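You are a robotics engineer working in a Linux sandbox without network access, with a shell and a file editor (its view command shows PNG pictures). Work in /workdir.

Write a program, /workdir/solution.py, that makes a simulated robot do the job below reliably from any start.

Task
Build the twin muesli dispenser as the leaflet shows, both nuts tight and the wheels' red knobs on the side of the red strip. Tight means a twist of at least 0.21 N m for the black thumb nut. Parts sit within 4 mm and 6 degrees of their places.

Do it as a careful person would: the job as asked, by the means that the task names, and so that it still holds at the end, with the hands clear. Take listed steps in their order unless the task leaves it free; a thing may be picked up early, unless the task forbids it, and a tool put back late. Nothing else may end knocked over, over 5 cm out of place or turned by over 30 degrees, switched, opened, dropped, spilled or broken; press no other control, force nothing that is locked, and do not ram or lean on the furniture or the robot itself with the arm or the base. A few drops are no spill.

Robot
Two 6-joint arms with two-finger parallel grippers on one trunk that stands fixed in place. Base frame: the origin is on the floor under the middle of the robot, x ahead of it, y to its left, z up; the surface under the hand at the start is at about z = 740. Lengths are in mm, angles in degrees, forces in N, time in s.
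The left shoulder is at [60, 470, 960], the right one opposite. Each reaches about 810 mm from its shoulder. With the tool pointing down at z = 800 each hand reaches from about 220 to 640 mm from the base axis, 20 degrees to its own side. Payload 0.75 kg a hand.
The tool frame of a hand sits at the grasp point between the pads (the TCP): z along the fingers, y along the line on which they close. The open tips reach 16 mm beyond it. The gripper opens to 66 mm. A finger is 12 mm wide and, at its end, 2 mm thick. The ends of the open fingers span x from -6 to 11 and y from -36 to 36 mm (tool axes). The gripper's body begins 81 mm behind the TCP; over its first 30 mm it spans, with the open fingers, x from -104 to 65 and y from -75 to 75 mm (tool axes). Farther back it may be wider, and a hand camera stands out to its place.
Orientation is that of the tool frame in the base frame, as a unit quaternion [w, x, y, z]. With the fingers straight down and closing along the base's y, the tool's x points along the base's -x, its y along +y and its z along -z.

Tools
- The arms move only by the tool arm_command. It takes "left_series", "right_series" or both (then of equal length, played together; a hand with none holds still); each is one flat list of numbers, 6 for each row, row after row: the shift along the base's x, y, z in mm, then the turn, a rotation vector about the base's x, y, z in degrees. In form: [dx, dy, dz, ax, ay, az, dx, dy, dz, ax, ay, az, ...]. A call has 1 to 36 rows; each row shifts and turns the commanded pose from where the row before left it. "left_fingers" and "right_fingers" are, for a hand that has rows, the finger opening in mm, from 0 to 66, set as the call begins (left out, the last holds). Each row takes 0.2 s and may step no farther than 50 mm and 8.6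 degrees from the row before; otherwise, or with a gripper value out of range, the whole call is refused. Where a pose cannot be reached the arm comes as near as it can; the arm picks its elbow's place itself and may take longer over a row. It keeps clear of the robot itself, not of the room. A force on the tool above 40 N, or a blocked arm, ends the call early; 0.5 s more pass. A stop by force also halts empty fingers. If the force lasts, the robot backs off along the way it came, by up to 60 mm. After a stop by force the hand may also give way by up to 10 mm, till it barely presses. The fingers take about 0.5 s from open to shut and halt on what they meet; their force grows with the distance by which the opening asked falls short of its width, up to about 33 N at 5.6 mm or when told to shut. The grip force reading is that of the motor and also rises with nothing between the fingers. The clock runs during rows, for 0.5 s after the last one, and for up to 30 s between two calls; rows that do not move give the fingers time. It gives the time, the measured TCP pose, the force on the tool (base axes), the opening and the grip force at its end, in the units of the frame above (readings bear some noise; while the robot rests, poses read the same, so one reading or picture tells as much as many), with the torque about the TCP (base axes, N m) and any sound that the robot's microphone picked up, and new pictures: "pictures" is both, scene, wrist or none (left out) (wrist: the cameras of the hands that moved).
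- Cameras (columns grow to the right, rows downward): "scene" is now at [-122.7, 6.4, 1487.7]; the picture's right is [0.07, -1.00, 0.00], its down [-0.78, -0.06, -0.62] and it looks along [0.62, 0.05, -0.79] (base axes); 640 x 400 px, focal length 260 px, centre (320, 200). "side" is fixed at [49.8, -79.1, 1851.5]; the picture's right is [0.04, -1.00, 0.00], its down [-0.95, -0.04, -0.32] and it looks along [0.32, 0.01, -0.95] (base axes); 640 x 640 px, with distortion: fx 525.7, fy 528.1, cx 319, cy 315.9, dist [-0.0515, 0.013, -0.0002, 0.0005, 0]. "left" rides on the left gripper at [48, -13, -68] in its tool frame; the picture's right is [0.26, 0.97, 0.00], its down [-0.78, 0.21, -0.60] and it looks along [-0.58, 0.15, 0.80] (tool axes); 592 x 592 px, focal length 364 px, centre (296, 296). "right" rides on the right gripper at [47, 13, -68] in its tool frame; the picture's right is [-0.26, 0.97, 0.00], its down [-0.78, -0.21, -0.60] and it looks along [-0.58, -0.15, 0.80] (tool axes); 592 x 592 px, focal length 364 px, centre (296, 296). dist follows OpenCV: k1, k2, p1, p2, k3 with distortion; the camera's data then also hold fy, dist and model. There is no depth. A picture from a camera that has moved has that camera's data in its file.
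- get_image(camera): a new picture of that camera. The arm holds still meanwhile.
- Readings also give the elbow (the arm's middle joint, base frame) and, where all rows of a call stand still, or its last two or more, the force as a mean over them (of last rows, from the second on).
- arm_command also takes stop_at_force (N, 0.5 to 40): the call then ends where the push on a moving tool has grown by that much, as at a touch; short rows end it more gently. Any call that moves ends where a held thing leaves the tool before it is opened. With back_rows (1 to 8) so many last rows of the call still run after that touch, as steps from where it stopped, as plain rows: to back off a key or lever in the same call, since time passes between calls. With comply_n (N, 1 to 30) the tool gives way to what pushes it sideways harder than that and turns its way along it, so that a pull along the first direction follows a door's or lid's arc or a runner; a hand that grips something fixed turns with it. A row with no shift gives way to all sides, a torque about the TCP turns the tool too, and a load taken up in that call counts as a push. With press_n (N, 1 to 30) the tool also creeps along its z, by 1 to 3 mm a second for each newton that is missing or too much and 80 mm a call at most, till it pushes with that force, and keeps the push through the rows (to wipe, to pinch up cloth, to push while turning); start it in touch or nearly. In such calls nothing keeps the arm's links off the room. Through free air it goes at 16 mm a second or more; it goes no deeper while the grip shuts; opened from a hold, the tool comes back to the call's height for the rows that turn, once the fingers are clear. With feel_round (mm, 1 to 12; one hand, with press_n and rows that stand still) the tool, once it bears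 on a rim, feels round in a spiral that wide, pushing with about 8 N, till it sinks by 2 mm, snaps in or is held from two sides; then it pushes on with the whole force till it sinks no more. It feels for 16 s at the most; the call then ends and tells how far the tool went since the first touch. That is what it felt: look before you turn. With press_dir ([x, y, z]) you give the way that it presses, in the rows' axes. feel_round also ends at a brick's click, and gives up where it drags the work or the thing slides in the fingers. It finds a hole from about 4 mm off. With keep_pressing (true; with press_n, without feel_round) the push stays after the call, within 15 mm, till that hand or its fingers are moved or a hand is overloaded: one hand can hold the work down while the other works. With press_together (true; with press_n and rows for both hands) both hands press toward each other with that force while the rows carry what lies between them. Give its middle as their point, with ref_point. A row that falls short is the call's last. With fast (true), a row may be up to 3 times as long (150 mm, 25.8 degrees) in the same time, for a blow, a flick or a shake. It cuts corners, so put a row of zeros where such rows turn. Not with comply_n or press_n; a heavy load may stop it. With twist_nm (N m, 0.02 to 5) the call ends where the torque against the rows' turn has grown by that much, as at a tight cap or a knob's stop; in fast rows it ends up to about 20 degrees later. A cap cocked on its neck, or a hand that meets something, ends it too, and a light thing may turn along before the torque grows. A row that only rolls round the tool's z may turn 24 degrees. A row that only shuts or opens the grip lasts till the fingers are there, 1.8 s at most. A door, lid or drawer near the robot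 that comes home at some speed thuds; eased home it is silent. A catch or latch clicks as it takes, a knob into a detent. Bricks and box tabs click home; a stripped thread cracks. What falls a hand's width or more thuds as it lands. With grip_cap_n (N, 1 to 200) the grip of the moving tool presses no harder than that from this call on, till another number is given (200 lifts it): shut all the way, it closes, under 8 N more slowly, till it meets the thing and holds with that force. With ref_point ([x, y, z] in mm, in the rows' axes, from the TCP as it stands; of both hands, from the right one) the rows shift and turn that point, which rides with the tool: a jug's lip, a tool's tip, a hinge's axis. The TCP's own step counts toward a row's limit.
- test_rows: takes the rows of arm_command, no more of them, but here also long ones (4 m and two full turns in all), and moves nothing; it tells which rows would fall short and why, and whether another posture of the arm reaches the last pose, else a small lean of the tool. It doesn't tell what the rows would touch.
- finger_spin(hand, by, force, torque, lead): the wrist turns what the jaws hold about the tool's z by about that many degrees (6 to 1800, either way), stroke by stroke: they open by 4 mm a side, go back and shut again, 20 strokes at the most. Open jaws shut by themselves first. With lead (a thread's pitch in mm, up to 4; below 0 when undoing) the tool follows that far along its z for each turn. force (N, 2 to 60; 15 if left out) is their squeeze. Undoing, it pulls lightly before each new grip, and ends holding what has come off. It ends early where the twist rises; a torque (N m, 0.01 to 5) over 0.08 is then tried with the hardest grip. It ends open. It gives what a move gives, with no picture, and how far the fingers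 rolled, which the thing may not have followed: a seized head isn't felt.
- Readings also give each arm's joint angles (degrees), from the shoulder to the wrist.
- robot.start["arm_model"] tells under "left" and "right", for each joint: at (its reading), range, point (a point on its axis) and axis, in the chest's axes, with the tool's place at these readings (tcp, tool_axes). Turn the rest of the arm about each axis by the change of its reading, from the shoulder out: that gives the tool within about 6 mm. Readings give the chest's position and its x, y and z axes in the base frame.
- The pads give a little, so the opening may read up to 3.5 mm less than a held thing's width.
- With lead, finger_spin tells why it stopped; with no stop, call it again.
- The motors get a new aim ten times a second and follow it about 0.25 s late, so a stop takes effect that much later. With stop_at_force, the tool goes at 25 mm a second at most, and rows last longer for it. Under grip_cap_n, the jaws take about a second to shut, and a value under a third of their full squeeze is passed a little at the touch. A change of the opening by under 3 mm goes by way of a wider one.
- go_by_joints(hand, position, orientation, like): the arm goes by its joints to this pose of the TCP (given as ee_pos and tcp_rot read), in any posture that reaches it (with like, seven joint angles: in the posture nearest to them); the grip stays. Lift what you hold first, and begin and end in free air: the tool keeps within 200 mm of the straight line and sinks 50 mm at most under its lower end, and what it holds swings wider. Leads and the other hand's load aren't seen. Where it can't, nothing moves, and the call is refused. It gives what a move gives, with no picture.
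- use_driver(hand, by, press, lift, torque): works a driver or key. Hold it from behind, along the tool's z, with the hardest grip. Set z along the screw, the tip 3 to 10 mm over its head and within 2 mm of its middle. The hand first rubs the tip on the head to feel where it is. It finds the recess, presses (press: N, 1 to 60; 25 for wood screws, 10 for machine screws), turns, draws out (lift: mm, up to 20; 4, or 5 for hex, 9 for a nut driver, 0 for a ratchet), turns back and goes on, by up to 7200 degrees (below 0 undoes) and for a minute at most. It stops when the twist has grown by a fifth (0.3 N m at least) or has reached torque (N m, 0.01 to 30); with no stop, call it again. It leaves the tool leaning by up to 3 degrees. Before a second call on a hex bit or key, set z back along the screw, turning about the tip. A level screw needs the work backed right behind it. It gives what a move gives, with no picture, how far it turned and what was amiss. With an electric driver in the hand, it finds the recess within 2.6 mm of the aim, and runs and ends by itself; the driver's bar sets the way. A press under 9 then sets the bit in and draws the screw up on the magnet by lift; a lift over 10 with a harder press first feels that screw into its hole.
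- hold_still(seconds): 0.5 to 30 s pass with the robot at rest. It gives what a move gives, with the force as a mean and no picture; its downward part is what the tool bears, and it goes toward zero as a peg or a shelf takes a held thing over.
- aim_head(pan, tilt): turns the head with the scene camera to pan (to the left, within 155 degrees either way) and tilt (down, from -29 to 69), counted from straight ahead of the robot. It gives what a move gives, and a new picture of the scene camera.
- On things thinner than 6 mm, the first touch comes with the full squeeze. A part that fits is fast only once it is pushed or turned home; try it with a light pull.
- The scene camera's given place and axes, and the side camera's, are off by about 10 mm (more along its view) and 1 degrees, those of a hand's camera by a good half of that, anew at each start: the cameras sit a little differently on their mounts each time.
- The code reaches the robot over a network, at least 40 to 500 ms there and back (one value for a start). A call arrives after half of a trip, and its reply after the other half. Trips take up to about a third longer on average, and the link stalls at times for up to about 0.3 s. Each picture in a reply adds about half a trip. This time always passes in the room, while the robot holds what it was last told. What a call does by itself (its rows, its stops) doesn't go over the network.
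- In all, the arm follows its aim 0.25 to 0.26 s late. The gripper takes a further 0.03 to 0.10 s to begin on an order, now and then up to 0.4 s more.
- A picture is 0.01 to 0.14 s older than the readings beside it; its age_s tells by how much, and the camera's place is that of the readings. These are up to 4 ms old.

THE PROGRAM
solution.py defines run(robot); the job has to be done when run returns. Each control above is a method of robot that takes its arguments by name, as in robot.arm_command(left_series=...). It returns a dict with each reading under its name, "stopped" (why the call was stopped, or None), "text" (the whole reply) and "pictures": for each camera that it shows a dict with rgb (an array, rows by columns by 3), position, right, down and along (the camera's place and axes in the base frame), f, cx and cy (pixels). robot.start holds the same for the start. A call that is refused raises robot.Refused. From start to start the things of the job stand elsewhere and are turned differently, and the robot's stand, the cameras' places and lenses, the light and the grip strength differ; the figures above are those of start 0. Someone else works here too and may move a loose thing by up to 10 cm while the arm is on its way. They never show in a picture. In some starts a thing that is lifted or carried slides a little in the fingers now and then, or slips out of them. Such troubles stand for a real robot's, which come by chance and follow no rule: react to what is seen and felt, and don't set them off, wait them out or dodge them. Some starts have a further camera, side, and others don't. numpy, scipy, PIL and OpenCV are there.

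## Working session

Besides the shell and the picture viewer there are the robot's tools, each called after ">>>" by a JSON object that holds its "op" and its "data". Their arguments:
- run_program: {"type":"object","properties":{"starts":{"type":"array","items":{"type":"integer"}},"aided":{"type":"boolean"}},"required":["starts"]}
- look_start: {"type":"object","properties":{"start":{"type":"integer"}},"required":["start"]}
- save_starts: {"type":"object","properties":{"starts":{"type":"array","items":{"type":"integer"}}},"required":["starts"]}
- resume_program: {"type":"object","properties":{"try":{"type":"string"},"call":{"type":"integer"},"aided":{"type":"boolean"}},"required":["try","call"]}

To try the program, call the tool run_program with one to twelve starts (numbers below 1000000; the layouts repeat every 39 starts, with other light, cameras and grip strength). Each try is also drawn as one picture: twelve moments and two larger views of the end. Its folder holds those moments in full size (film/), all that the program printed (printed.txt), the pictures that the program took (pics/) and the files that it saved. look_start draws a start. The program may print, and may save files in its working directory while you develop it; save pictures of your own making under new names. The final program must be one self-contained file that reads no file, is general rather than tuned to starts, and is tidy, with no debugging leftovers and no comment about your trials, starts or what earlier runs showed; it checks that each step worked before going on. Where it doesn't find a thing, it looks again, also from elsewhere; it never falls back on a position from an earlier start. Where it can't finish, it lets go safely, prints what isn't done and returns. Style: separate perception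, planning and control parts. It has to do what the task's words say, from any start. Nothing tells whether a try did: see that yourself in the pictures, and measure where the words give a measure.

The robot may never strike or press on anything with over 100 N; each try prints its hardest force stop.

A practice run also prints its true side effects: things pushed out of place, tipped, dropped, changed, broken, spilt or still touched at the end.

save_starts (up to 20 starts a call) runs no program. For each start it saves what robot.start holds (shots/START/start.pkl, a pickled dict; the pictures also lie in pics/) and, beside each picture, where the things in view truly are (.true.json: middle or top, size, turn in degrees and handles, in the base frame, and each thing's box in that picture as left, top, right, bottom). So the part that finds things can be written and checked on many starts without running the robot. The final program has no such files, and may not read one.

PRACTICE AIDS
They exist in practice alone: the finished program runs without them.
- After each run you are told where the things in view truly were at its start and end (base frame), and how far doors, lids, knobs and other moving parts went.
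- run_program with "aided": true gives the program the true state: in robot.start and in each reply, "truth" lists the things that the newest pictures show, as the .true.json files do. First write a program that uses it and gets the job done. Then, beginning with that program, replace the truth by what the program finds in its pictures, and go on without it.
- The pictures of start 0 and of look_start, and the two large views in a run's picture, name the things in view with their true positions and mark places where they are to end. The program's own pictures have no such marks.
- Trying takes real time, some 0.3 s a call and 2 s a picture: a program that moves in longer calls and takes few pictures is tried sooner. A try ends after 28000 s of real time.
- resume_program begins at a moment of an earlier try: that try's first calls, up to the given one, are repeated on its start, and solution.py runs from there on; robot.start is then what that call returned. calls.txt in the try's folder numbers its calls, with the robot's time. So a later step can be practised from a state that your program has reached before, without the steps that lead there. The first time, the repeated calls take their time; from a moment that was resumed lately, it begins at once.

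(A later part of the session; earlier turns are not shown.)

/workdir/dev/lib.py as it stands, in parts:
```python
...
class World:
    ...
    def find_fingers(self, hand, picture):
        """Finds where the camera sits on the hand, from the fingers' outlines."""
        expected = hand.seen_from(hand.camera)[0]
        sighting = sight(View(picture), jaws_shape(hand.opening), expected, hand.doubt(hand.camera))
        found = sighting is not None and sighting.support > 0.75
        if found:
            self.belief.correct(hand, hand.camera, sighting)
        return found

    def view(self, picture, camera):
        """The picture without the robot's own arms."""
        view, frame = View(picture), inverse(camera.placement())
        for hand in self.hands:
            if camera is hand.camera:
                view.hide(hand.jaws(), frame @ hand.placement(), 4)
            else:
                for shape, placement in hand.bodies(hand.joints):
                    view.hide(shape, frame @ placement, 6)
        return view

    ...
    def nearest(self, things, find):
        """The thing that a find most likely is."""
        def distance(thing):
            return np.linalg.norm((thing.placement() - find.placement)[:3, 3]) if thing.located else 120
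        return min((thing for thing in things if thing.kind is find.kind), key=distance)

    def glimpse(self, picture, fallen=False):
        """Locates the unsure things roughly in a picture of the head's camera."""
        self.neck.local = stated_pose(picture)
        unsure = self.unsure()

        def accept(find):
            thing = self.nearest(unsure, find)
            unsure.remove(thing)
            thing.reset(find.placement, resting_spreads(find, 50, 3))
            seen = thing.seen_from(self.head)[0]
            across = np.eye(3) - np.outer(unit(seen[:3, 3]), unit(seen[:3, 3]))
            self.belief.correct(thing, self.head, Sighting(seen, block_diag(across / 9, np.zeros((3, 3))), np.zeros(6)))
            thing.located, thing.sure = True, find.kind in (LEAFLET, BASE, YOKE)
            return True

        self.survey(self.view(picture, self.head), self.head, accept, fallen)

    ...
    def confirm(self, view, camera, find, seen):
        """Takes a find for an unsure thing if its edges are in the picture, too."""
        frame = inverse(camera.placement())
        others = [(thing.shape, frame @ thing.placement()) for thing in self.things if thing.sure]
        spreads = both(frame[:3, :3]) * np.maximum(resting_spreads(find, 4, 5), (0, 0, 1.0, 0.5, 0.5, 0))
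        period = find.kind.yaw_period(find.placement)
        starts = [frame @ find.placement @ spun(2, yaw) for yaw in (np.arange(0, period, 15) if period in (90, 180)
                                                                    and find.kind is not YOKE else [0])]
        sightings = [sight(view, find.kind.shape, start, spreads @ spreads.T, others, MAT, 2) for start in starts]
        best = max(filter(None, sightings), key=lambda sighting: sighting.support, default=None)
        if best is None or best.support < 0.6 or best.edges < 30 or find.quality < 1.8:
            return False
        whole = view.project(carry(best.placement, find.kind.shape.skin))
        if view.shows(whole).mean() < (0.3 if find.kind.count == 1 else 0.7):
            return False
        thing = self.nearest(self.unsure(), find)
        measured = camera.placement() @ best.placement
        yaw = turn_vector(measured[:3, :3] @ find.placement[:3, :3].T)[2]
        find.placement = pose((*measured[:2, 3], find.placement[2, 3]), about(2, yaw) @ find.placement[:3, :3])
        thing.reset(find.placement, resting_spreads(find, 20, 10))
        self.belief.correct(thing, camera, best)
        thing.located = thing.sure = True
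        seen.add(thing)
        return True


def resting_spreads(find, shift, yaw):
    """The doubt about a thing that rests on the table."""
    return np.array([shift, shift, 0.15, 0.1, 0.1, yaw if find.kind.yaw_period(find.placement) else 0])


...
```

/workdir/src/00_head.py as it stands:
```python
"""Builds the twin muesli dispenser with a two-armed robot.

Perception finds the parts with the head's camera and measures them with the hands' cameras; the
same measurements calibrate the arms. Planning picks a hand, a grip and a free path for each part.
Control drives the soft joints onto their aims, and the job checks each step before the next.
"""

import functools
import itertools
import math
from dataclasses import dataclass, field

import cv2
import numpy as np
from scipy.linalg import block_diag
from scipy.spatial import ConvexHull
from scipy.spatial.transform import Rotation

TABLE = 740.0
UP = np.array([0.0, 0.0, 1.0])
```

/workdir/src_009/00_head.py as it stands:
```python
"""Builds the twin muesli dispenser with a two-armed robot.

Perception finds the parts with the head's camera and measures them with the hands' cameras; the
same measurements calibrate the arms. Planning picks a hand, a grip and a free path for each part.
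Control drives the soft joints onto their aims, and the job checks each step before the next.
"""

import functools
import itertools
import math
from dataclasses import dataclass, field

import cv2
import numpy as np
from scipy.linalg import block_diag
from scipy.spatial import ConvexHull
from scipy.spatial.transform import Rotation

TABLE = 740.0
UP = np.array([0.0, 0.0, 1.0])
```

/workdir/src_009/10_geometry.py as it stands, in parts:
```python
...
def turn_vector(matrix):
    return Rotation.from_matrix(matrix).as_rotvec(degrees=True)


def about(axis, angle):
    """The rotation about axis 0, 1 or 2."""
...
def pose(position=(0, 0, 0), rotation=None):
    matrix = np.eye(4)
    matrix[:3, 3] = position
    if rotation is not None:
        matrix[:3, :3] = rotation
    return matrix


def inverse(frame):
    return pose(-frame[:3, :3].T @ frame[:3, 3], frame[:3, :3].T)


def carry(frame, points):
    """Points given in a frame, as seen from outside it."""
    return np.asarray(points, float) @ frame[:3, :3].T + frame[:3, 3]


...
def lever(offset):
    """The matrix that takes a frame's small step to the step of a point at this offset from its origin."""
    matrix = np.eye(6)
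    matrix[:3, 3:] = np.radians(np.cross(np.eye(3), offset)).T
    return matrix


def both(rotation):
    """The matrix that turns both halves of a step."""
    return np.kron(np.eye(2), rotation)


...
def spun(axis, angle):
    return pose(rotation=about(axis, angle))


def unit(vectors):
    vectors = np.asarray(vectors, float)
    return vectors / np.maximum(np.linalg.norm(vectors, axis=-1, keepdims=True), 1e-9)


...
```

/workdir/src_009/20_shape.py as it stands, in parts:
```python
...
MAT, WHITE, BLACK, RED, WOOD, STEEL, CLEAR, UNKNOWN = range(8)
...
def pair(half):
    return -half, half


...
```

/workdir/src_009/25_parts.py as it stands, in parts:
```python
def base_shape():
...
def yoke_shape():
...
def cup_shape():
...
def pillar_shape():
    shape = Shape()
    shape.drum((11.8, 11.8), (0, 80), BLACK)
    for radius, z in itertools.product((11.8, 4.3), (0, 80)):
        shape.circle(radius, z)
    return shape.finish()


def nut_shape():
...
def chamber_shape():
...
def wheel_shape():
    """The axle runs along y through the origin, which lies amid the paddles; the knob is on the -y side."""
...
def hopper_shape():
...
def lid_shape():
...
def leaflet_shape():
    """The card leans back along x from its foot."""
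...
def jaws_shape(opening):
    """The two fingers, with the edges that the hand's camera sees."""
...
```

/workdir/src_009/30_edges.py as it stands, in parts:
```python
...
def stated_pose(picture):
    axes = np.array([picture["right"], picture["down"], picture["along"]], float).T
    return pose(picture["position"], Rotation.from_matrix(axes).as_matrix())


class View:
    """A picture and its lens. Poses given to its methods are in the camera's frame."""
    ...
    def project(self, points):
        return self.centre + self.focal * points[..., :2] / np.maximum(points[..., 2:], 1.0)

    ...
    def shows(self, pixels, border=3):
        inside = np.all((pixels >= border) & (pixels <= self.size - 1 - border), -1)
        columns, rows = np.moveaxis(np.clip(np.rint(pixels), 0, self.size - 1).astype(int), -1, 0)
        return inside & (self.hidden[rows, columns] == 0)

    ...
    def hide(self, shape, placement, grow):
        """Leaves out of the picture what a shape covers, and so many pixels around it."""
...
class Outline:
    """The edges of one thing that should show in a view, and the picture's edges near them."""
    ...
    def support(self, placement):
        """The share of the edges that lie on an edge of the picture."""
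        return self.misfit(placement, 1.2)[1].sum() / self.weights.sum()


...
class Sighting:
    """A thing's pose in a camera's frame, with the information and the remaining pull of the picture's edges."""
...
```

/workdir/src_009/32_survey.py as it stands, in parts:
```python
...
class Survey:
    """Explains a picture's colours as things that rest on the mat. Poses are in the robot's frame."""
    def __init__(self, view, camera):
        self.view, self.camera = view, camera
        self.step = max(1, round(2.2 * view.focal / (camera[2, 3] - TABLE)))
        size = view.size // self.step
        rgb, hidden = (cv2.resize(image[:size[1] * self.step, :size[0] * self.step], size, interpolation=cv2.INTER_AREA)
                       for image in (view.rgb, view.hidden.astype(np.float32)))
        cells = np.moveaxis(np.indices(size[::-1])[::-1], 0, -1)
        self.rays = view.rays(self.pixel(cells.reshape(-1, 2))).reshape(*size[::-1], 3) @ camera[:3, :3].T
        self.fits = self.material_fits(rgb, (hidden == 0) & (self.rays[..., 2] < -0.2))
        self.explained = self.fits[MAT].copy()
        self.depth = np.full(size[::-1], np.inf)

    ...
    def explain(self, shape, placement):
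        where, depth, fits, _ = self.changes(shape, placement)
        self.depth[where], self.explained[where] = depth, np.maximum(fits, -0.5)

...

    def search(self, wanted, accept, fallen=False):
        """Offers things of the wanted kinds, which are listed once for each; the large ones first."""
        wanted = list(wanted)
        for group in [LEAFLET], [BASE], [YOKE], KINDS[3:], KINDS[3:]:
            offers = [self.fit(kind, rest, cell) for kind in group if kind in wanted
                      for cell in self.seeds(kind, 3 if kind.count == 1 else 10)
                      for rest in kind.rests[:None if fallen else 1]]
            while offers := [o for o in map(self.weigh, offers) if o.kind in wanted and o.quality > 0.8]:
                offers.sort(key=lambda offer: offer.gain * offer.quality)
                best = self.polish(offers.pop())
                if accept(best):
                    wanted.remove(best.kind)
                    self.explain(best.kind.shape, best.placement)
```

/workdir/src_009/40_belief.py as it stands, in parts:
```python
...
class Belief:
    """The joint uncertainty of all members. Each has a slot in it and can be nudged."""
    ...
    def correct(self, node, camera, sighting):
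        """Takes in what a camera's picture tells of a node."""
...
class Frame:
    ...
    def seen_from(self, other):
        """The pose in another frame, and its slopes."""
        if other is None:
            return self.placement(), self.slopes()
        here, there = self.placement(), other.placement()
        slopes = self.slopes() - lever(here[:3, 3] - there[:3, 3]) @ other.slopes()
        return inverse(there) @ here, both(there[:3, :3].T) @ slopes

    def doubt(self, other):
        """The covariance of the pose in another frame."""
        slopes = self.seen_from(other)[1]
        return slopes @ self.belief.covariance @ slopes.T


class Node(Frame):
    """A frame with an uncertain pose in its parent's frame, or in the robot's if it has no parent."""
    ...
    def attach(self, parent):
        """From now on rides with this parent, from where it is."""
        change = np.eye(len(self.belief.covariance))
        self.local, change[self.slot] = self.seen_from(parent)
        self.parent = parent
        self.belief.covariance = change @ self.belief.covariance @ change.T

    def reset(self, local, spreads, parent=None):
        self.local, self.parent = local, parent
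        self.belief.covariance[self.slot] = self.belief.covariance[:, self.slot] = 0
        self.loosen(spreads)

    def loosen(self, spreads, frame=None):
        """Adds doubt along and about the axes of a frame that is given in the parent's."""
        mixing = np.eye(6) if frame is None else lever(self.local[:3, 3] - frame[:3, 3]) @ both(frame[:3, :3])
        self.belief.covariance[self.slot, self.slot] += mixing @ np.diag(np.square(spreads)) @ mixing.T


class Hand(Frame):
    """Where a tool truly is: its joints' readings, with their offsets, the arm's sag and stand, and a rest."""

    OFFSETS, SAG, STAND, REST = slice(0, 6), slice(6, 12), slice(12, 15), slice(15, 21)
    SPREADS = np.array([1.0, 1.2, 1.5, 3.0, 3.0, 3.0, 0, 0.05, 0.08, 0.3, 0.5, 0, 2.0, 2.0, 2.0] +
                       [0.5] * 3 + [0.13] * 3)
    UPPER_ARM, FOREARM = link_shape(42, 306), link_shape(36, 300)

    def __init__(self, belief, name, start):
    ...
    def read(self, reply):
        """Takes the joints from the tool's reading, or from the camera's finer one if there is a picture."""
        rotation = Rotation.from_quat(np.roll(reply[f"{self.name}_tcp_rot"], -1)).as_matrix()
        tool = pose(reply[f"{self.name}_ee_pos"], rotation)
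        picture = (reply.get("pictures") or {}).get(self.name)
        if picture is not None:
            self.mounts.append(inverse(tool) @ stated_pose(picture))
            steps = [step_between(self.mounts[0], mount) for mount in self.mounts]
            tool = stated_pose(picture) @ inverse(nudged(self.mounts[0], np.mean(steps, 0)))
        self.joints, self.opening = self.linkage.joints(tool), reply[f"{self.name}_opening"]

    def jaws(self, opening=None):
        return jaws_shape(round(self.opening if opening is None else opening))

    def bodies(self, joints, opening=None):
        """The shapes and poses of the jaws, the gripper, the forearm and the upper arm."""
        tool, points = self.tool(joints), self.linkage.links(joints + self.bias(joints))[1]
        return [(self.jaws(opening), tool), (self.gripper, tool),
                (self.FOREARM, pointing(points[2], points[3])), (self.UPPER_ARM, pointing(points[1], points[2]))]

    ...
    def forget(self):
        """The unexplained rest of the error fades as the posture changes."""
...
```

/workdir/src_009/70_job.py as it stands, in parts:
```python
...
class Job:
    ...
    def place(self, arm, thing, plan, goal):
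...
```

```bash
cd /workdir
cat > src/27_kinds.py <<'EOF'
# ---------------------------------------------------------------------------
# The kinds of things
# ---------------------------------------------------------------------------

class Kind:
    """A kind of thing. It looks the same when turned by the period about its axis; a round one has period 0.

    The tumbles are the turns that take it from its usual rest on the table to its other ones.
    """

    def __init__(self, name, shape, material, count, period, axis=2, tumbles=(), flip=None, clarity=1.0):
        self.name, self.shape, self.material, self.count = name, shape, material, count
        self.period, self.axis, self.clarity = period, axis, clarity
        self.rests = [pose((0, 0, -(shape.hull @ rotation[2]).min()), rotation)
                      for rotation in (np.eye(3), *(about(*tumble) for tumble in tumbles))]
        self.twins = [spun(axis, angle) for angle in np.arange(0, 360, period or 10)]
        if flip is not None:
            self.twins += [flip @ twin for twin in self.twins]

    def yaw_period(self, rest):
        """The same period for turns on the table."""
        return self.period if abs(rest[2, self.axis]) > 0.99 else 360


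LEAFLET = Kind("leaflet", leaflet_shape(), WHITE, 1, 360)
BASE = Kind("base", base_shape(), STEEL, 1, 360)
CUP = Kind("cup", cup_shape(), WHITE, 2, 0, tumbles=[(0, 83), (0, 180)])
PILLAR = Kind("pillar", pillar_shape(), BLACK, 2, 0, tumbles=[(0, 90)], flip=pose((0, 0, 80), about(0, 180)))
YOKE = Kind("yoke", yoke_shape(), WOOD, 1, 180)
NUT = Kind("nut", nut_shape(), BLACK, 2, 0, tumbles=[(0, 90), (0, 180)])
CHAMBER = Kind("chamber", chamber_shape(), WHITE, 2, 180, tumbles=[(0, 90), (1, 90), (0, 180)])
WHEEL = Kind("wheel", wheel_shape(), WHITE, 2, 60, axis=1, tumbles=[(0, 90)])
HOPPER = Kind("hopper", hopper_shape(), CLEAR, 2, 90, tumbles=[(0, 90), (0, 180)], clarity=0.8)
LID = Kind("lid", lid_shape(), RED, 2, 0, tumbles=[(0, 148), (0, 180)])
KINDS = [LEAFLET, BASE, YOKE, CUP, PILLAR, NUT, CHAMBER, WHEEL, HOPPER, LID]


EOF
python - <<'EOF'
import re
p='/workdir/src/40_belief.py'; s=open(p).read()
s=s.replace('''    def reset(self, local, spreads, parent=None):''','''    def relabel(self, twin):
        """Takes another frame of the same body for its own."""
        change = np.eye(len(self.belief.covariance))
        change[self.slot, self.slot] = lever(self.local[:3, :3] @ twin[:3, 3])
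        self.local = self.local @ twin
        self.belief.covariance = change @ self.belief.covariance @ change.T

    def reset(self, local, spreads, parent=None):''')
s=s.replace('''class Hand(Frame):''','''class Hand(Frame):''')
s=s.replace('''        self.belief.covariance[self.slot, self.slot] += mixing @ np.diag(np.square(spreads)) @ mixing.T
''','''        self.belief.covariance[self.slot, self.slot] += mixing @ np.diag(np.square(spreads)) @ mixing.T

    def settle(self, local, spreads):
        """Takes in that the node must lie near this pose in its parent's frame."""
        self.belief.correct(self, self.parent, Sighting(local, np.diag(np.square(spreads) ** -1.0), np.zeros(6)))
''')
open(p,'w').write(s)
p='/workdir/src/00_head.py'; s=open(p).read()
s=s.replace("import functools\n","import collections\nimport functools\n").replace("from dataclasses import dataclass, field","from dataclasses import dataclass, replace")
open(p,'w').write(s)
EOF
cat > src/45_world.py <<'EOF'
# ---------------------------------------------------------------------------
# Perception: what is known of the things, and how pictures change it
# ---------------------------------------------------------------------------

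PAD = np.array([4.0, 0.0, 11.0])


def resting_spreads(find, shift, yaw):
    """The doubt about a thing that rests on the table."""
    return np.array([shift, shift, 0.15, 0.1, 0.1, yaw if find.kind.yaw_period(find.placement) else 0])


class Thing(Node):
    """It is located while it has a believed place, and sure once a hand's camera has seen it there.

    A lost thing may have fallen over; its pose then tells where it was last known to be.
    """

    def __init__(self, belief, kind):
        super().__init__(belief, np.eye(4), np.zeros(6))
        self.kind, self.shape = kind, kind.shape
        self.located = self.sure = self.lost = False
        self.support = 0.0

    def centre(self):
        return carry(self.placement(), self.shape.middle)

    def held(self):
        return isinstance(self.parent, Hand)

    def landmark(self):
        return self.sure and not self.held() and (self.parent is None or self.parent.sure)

    def lose(self):
        self.attach(None)
        self.located, self.sure, self.lost = False, False, True


class World:
    def __init__(self, start):
        self.belief = Belief()
        self.hands = [Hand(self.belief, name, start) for name in ("left", "right")]
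        self.neck = Node(self.belief, np.eye(4), np.zeros(6))
        self.head = Node(self.belief, np.eye(4), (9, 9, 13, 0.9, 0.9, 0.9), self.neck)
        self.things = [Thing(self.belief, kind) for kind in KINDS for _ in range(kind.count)]
        self.base = self.all(BASE)[0]
        for hand in self.hands:
            self.find_fingers(hand, start["pictures"][hand.name])

    def all(self, kind):
        return [thing for thing in self.things if thing.kind is kind]

    def load(self, hand):
        return next((thing for thing in self.things if thing.parent is hand), None)

    def unsure(self):
        return [thing for thing in self.things if not thing.sure]

    def read(self, reply):
        for hand in self.hands:
            hand.read(reply)

    def jostle(self, amount):
        """Allows for the base having slid by about so many mm."""
        self.base.loosen(amount * np.array([1, 1, 0, 0, 0, 0.4]))

    def find_fingers(self, hand, picture):
        """Finds where the camera sits on the hand, from the fingers' outlines."""
        expected = hand.seen_from(hand.camera)[0]
        sighting = sight(View(picture), jaws_shape(hand.opening), expected, hand.doubt(hand.camera))
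        if sighting is not None and sighting.support > 0.75:
            self.belief.correct(hand, hand.camera, sighting)

    def view(self, picture, camera):
        """The picture without the robot's own arms."""
        view, frame = View(picture), inverse(camera.placement())
        for hand in self.hands:
            if camera is hand.camera:
                view.hide(hand.jaws(), frame @ hand.placement(), 4)
            else:
                for shape, placement in hand.bodies(hand.joints):
                    view.hide(shape, frame @ placement, 6)
        return view

    def around(self, thing, camera):
        frame = inverse(camera.placement())
        return [(other.shape, frame @ other.placement()) for other in self.things
                if other.located and other is not thing]

    def survey(self, view, camera, accept):
        survey = Survey(view, camera.placement())
        for thing in self.things:
            if thing.landmark() or thing.held():
                survey.explain(thing.shape, thing.placement())
        unsure = self.unsure()
        survey.search([thing.kind for thing in unsure], [thing.kind for thing in unsure if thing.lost], accept)

    def nearest(self, things, find):
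        """The thing that a find most likely is."""
        def distance(thing):
            return np.linalg.norm((thing.placement() - find.placement)[:3, 3]) if thing.located else 120
        return min((thing for thing in things if thing.kind is find.kind), key=distance)

    def glimpse(self, picture):
        """Locates the unsure things roughly in a picture of the head's camera."""
        self.neck.local = stated_pose(picture)
        unsure = self.unsure()

        def accept(find):
            thing = self.nearest(unsure, find)
            unsure.remove(thing)
            thing.reset(find.placement, resting_spreads(find, 50, 3))
            seen = thing.seen_from(self.head)[0]
            across = np.eye(3) - np.outer(unit(seen[:3, 3]), unit(seen[:3, 3]))
            information = block_diag(across / 9, np.zeros((3, 3)))
            self.belief.correct(thing, self.head, Sighting(seen, information, np.zeros(6)))
            thing.located, thing.sure = True, find.kind.count == 1 and not thing.lost
            return True

        self.survey(self.view(picture, self.head), self.head, accept)

    def look(self, hand, picture, focus=()):
        """Measures the load, the things in focus and a few landmarks in a hand's picture. Gives those seen."""
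        hand.forget()
        camera, view, seen = hand.camera, self.view(picture, hand.camera), set()
        load = self.load(hand)
        if load and self.measure_load(view, camera, load):
            seen.add(load)
        edges = {thing: len(Outline(view, thing.shape, thing.seen_from(camera)[0], gap=5.0))
                 for thing in self.things if thing.landmark() and thing.kind is not LEAFLET}
        for thing in sorted(edges, key=lambda thing: -edges[thing]):
            assembly = [other for other in seen if self.base in (other, other.parent)]
            wanted = thing in focus or thing.parent is None or len(assembly) < 3
            if wanted and edges[thing] >= 12 and self.measure_landmark(view, camera, thing, bool(assembly)):
                seen.add(thing)
        if self.unsure():
            self.survey(view, camera, lambda find: self.confirm(view, camera, find, seen))
        return seen

    def sight(self, view, camera, thing):
        behind = MAT if thing.parent is None else UNKNOWN
        sighting = sight(view, thing.shape, thing.seen_from(camera)[0], thing.doubt(camera),
                         self.around(thing, camera), behind)
        return sighting and replace(sighting, support=sighting.support / thing.kind.clarity)

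    def sight_wider(self, view, camera, thing, sighting, margin, mover, *doubt):
        """Looks again with more doubt about a node that may have moved, and keeps it if that fits better."""
        covariance = self.belief.covariance.copy()
        mover.loosen(*doubt)
        wider = self.sight(view, camera, thing)
        if wider and wider.support > max(0.55, sighting.support + margin if sighting else 0):
            return wider
        self.belief.covariance = covariance
        return sighting

    def measure_load(self, view, camera, load):
        """Measures a held thing, which may have slid in the fingers."""
        load.loosen((0.1, 0.05, 0.1, 0.1, 0.2, 0.1), pose(PAD))
        sighting = self.sight(view, camera, load)
        if not sighting or sighting.support < max(0.6, 0.9 * load.support) or sighting.surprise > 16:
            sighting = self.sight_wider(view, camera, load, sighting, 0.02, load, (3, 0.7, 3, 2, 7, 2), pose(PAD))
        if not sighting or sighting.support < 0.45:
            return False
        self.belief.correct(load, camera, sighting)
        load.support = sighting.support
        return True

    def measure_landmark(self, view, camera, thing, base_known):
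        """Measures a thing at rest. One on the table is no longer sure if it should show well and does not."""
        sighting, mover = self.sight(view, camera, thing), thing.parent or thing
        if not sighting:
            return False
        poor = sighting.support < 0.6 or sighting.surprise > 20
        if poor and sighting.edges > 45 and not (mover is self.base and base_known):
            yaw = 1.5 if mover.kind.yaw_period(mover.local) else 0
            sighting = self.sight_wider(view, camera, thing, sighting, 0.1, mover, (4, 4, 0, 0, 0, yaw))
        if sighting.support > 0.5 and sighting.surprise < 30:
            self.belief.correct(thing, camera, sighting)
            return True
        if thing.parent is None and sighting.support < 0.35 and sighting.edges > (200 if thing is self.base else 30):
            thing.sure = False
        return False

    def confirm(self, view, camera, find, seen):
        """Takes a find for an unsure thing if its edges are in the picture, too."""
        frame = inverse(camera.placement())
        others = [(thing.shape, frame @ thing.placement()) for thing in self.things if thing.landmark()]
        spreads = both(frame[:3, :3]) * np.maximum(resting_spreads(find, 4, 5), (0, 0, 1.0, 0.5, 0.5, 0))
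        period = find.kind.yaw_period(find.placement)
        yaws = np.arange(0, period, 15) if find.kind in (CHAMBER, HOPPER) and period < 360 else [0]
        sightings = [sight(view, find.kind.shape, frame @ find.placement @ spun(2, yaw), spreads @ spreads.T,
                           others, MAT, 2) for yaw in yaws]
        best = max(filter(None, sightings), key=lambda sighting: sighting.support, default=None)
        if best is None or best.support < 0.6 * find.kind.clarity or best.edges < 30 or find.quality < 1.8:
            return False
        whole = view.project(carry(best.placement, find.kind.shape.skin))
        if view.shows(whole).mean() < (0.3 if find.kind.count == 1 else 0.7):
            return False
        thing = self.nearest(self.unsure(), find)
        measured = camera.placement() @ best.placement
        yaw = turn_vector(measured[:3, :3] @ find.placement[:3, :3].T)[2]
        find.placement = pose((*measured[:2, 3], find.placement[2, 3]), about(2, yaw) @ find.placement[:3, :3])
        thing.reset(find.placement, resting_spreads(find, 20, 10))
        self.belief.correct(thing, camera, best)
        thing.located, thing.sure, thing.lost = True, True, False
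        seen.add(thing)
        return True


EOF
python - <<'EOF'
p='/workdir/src/32_survey.py'; s=open(p).read()
s=s.replace('''    def search(self, wanted, accept, fallen=False):
        """Offers things of the wanted kinds, which are listed once for each; the large ones first."""''','''    def search(self, wanted, fallen, accept):
        """Offers things of the wanted kinds, which are listed once for each; the large ones first."""''')
s=s.replace("for rest in kind.rests[:None if fallen else 1]]","for rest in kind.rests[:None if kind in fallen else 1]]")
s=s.replace('''        rgb, hidden = (cv2.resize(image[:size[1] * self.step, :size[0] * self.step], size, interpolation=cv2.INTER_AREA)
                       for image in (view.rgb, view.hidden.astype(np.float32)))''','''        width, height = size * self.step
        rgb, hidden = (cv2.resize(image[:height, :width], size, interpolation=cv2.INTER_AREA)
                       for image in (view.rgb, view.hidden.astype(np.float32)))''')
open(p,'w').write(s)
EOF
cat > src/50_grips.py <<'EOF'
# ---------------------------------------------------------------------------
# Planning: the leaflet's steps, and the ways to hold each part
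# ---------------------------------------------------------------------------

THREAD_PITCH, THREAD_LENGTH = 1.25, 9.0


@dataclass(eq=False)
class Step:
    """A step of the leaflet: a kind of part, what it sits on, and its places along and above the base.

    The entry is the height over its place at which the part meets what guides it, at its guiding points.
    """
    kind: Kind
    support: Kind
    offsets: tuple
    height: float
    entry: float
    play: float
    guides: list


STEPS = [
    Step(CUP, BASE, pair(50), 13.8, 5.1, 1.5, [(0, 0, 0)]),
    Step(PILLAR, BASE, pair(135), 13.8, 108.2, 0.5, [(0, 0, 0), (0, 0, 40)]),
    Step(YOKE, BASE, (0,), 93.8, 28.2, 0.7, [(-135, 0, 0), (135, 0, 0)]),
    Step(NUT, BASE, pair(135), 103.8 + THREAD_LENGTH, 18.2 - THREAD_LENGTH, 0.3, [(0, 0, 0), (0, 0, 15)]),
    Step(CHAMBER, YOKE, pair(50), 91.5, 12.3, 1.3, [(-17, -17, 0), (17, 17, 0)]),
    Step(WHEEL, CHAMBER, pair(50), 131.3, 55.2, 1.5, [(0, -26, 0), (0, 26, 0)]),
    Step(HOPPER, CHAMBER, pair(50), 157.4, 8.1, 1.3, [(-23, -23, 0), (23, 23, 0)]),
    Step(LID, HOPPER, pair(50), 257.3, 8.1, 3.0, [(0, 0, 0)]),
]


@dataclass(eq=False)
class Goal:
    """Where a part is to go, after any of some turns: a pose on its support, or on the table if it has none."""
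    local: np.ndarray
    turns: list
    step: Step = None
    support: Thing = None

    def placement(self):
        return self.local if self.support is None else self.support.placement() @ self.local

    def entry(self):
        return self.step.entry if self.step else 0.0


@dataclass(eq=False)
class Place:
    """A place in the dispenser, and the part that was put there."""
    step: Step
    offset: float
    part: Thing = None
    tight: bool = False

    def __str__(self):
        return f"the {self.step.kind.name} at {self.offset:+} mm along the base"

    def local(self):
        return pose((self.offset, 0, self.step.height - self.tight * THREAD_LENGTH))

    def filled(self):
        return self.part is not None and isinstance(self.part.parent, Thing)

    def done(self):
        return self.filled() and (self.tight or self.step.kind is not NUT)


class Agenda:
    """The dispenser's places in the leaflet's order."""

    def __init__(self, world):
        self.world = world
        self.places = [Place(step, offset) for step in STEPS for offset in step.offsets]

    def undone(self):
        return [place for place in self.places if not place.done()]

    def fill(self, place, part):
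        for other in self.places:
            if other.part is part:
                other.part, other.tight = None, False
        place.part, place.tight = part, False

    def goal(self, place):
        step = place.step
        turns = [spun(1, angle) for angle in range(0, 360, 15)] if step.kind is WHEEL else step.kind.twins
        for below in self.places:
            if below.step.kind is step.support and below.offset in (0, place.offset) and below.filled():
                return Goal(inverse(below.local()) @ place.local(), turns, step, below.part)
        return Goal(place.local(), turns, step, self.world.base)

    def part_for(self, place, taken=()):
        """Of the loose parts of the right kind, the one that lies farthest towards this side of the base."""
        base = inverse(self.world.base.placement())
        loose = [thing for thing in self.world.all(place.step.kind)
                 if thing.located and thing.parent is None and thing not in taken]
        return max(loose, key=lambda thing: place.offset * carry(base, thing.centre())[0], default=None)


DOWN = np.diag([-1.0, 1.0, -1.0])
TILTS = (0, 10, 20, 30, 35, 40, 45, 50, 60, -10, -20, -30, -40, -50)


@dataclass(eq=False)
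class Grip:
    """The tool's pose in a part's frame, the part's width there and the opening that passes over it.

    With a drop, the part is let go so far above its place, and slides down the rest of the way.
    """
    tool: np.ndarray
    width: float
    opening: float
    cost: float
    drop: float = 0.0


def grips(point, yaws, width, opening, cost=0.0, best_tilt=10, drop=0.0, frame=np.eye(4), pad=PAD, tilts=TILTS):
    """Grips from above with the pads at this point, tilted about the line on which they close."""
    return [Grip(frame @ pose(point, about(2, yaw) @ about(1, -tilt) @ DOWN) @ pose(-pad), width, opening,
                 cost + ((tilt - best_tilt) / (40 if tilt > best_tilt else 25)) ** 2, drop)
            for yaw in yaws for tilt in tilts]


GRIPS = {
    CUP: grips((0, 0, 28), [0], 52.5, 66),
    PILLAR: grips((0, 0, 64), [0], 23.6, 44),
    YOKE: [grip for x in (0, -20, 20) for grip in grips((x, 0, 8.5), [0], 57.6, 66, abs(x) / 10)]
    + grips((0, 0, 8.5), [90], 62.6, 66, 8),
    NUT: grips((0, 0, 11.5), [0], 29.4, 48, best_tilt=0),
    CHAMBER: grips((0, 0, 58), [90], 55.8, 66) + grips((-16, 0, 58), [0], 55.8, 66, 2.5),
    WHEEL: [grip for roll in range(0, 60, 15) for drop in (0, 15)
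            for grip in grips((0, -46, 0), pair(90), 29.0, 46, drop / 5, drop=drop, frame=spun(1, roll))],
    HOPPER: [grip for angle in range(0, 90, 15)
             for grip in grips((0, 39.5, 97), (0, 180), 4.2, 26, frame=spun(2, angle))],
    LID: grips((0, 0, 22), [0], 20.8, 42),
}
TWISTING_GRIPS = grips((0, 0, 10.5), [0], 29.4, 46, best_tilt=0, pad=PAD - (2.5, 0, 0),
                       tilts=(0, 8, -8, 16, -16, 24, -24, 32, 40))


EOF
```

```text
(no output)
```

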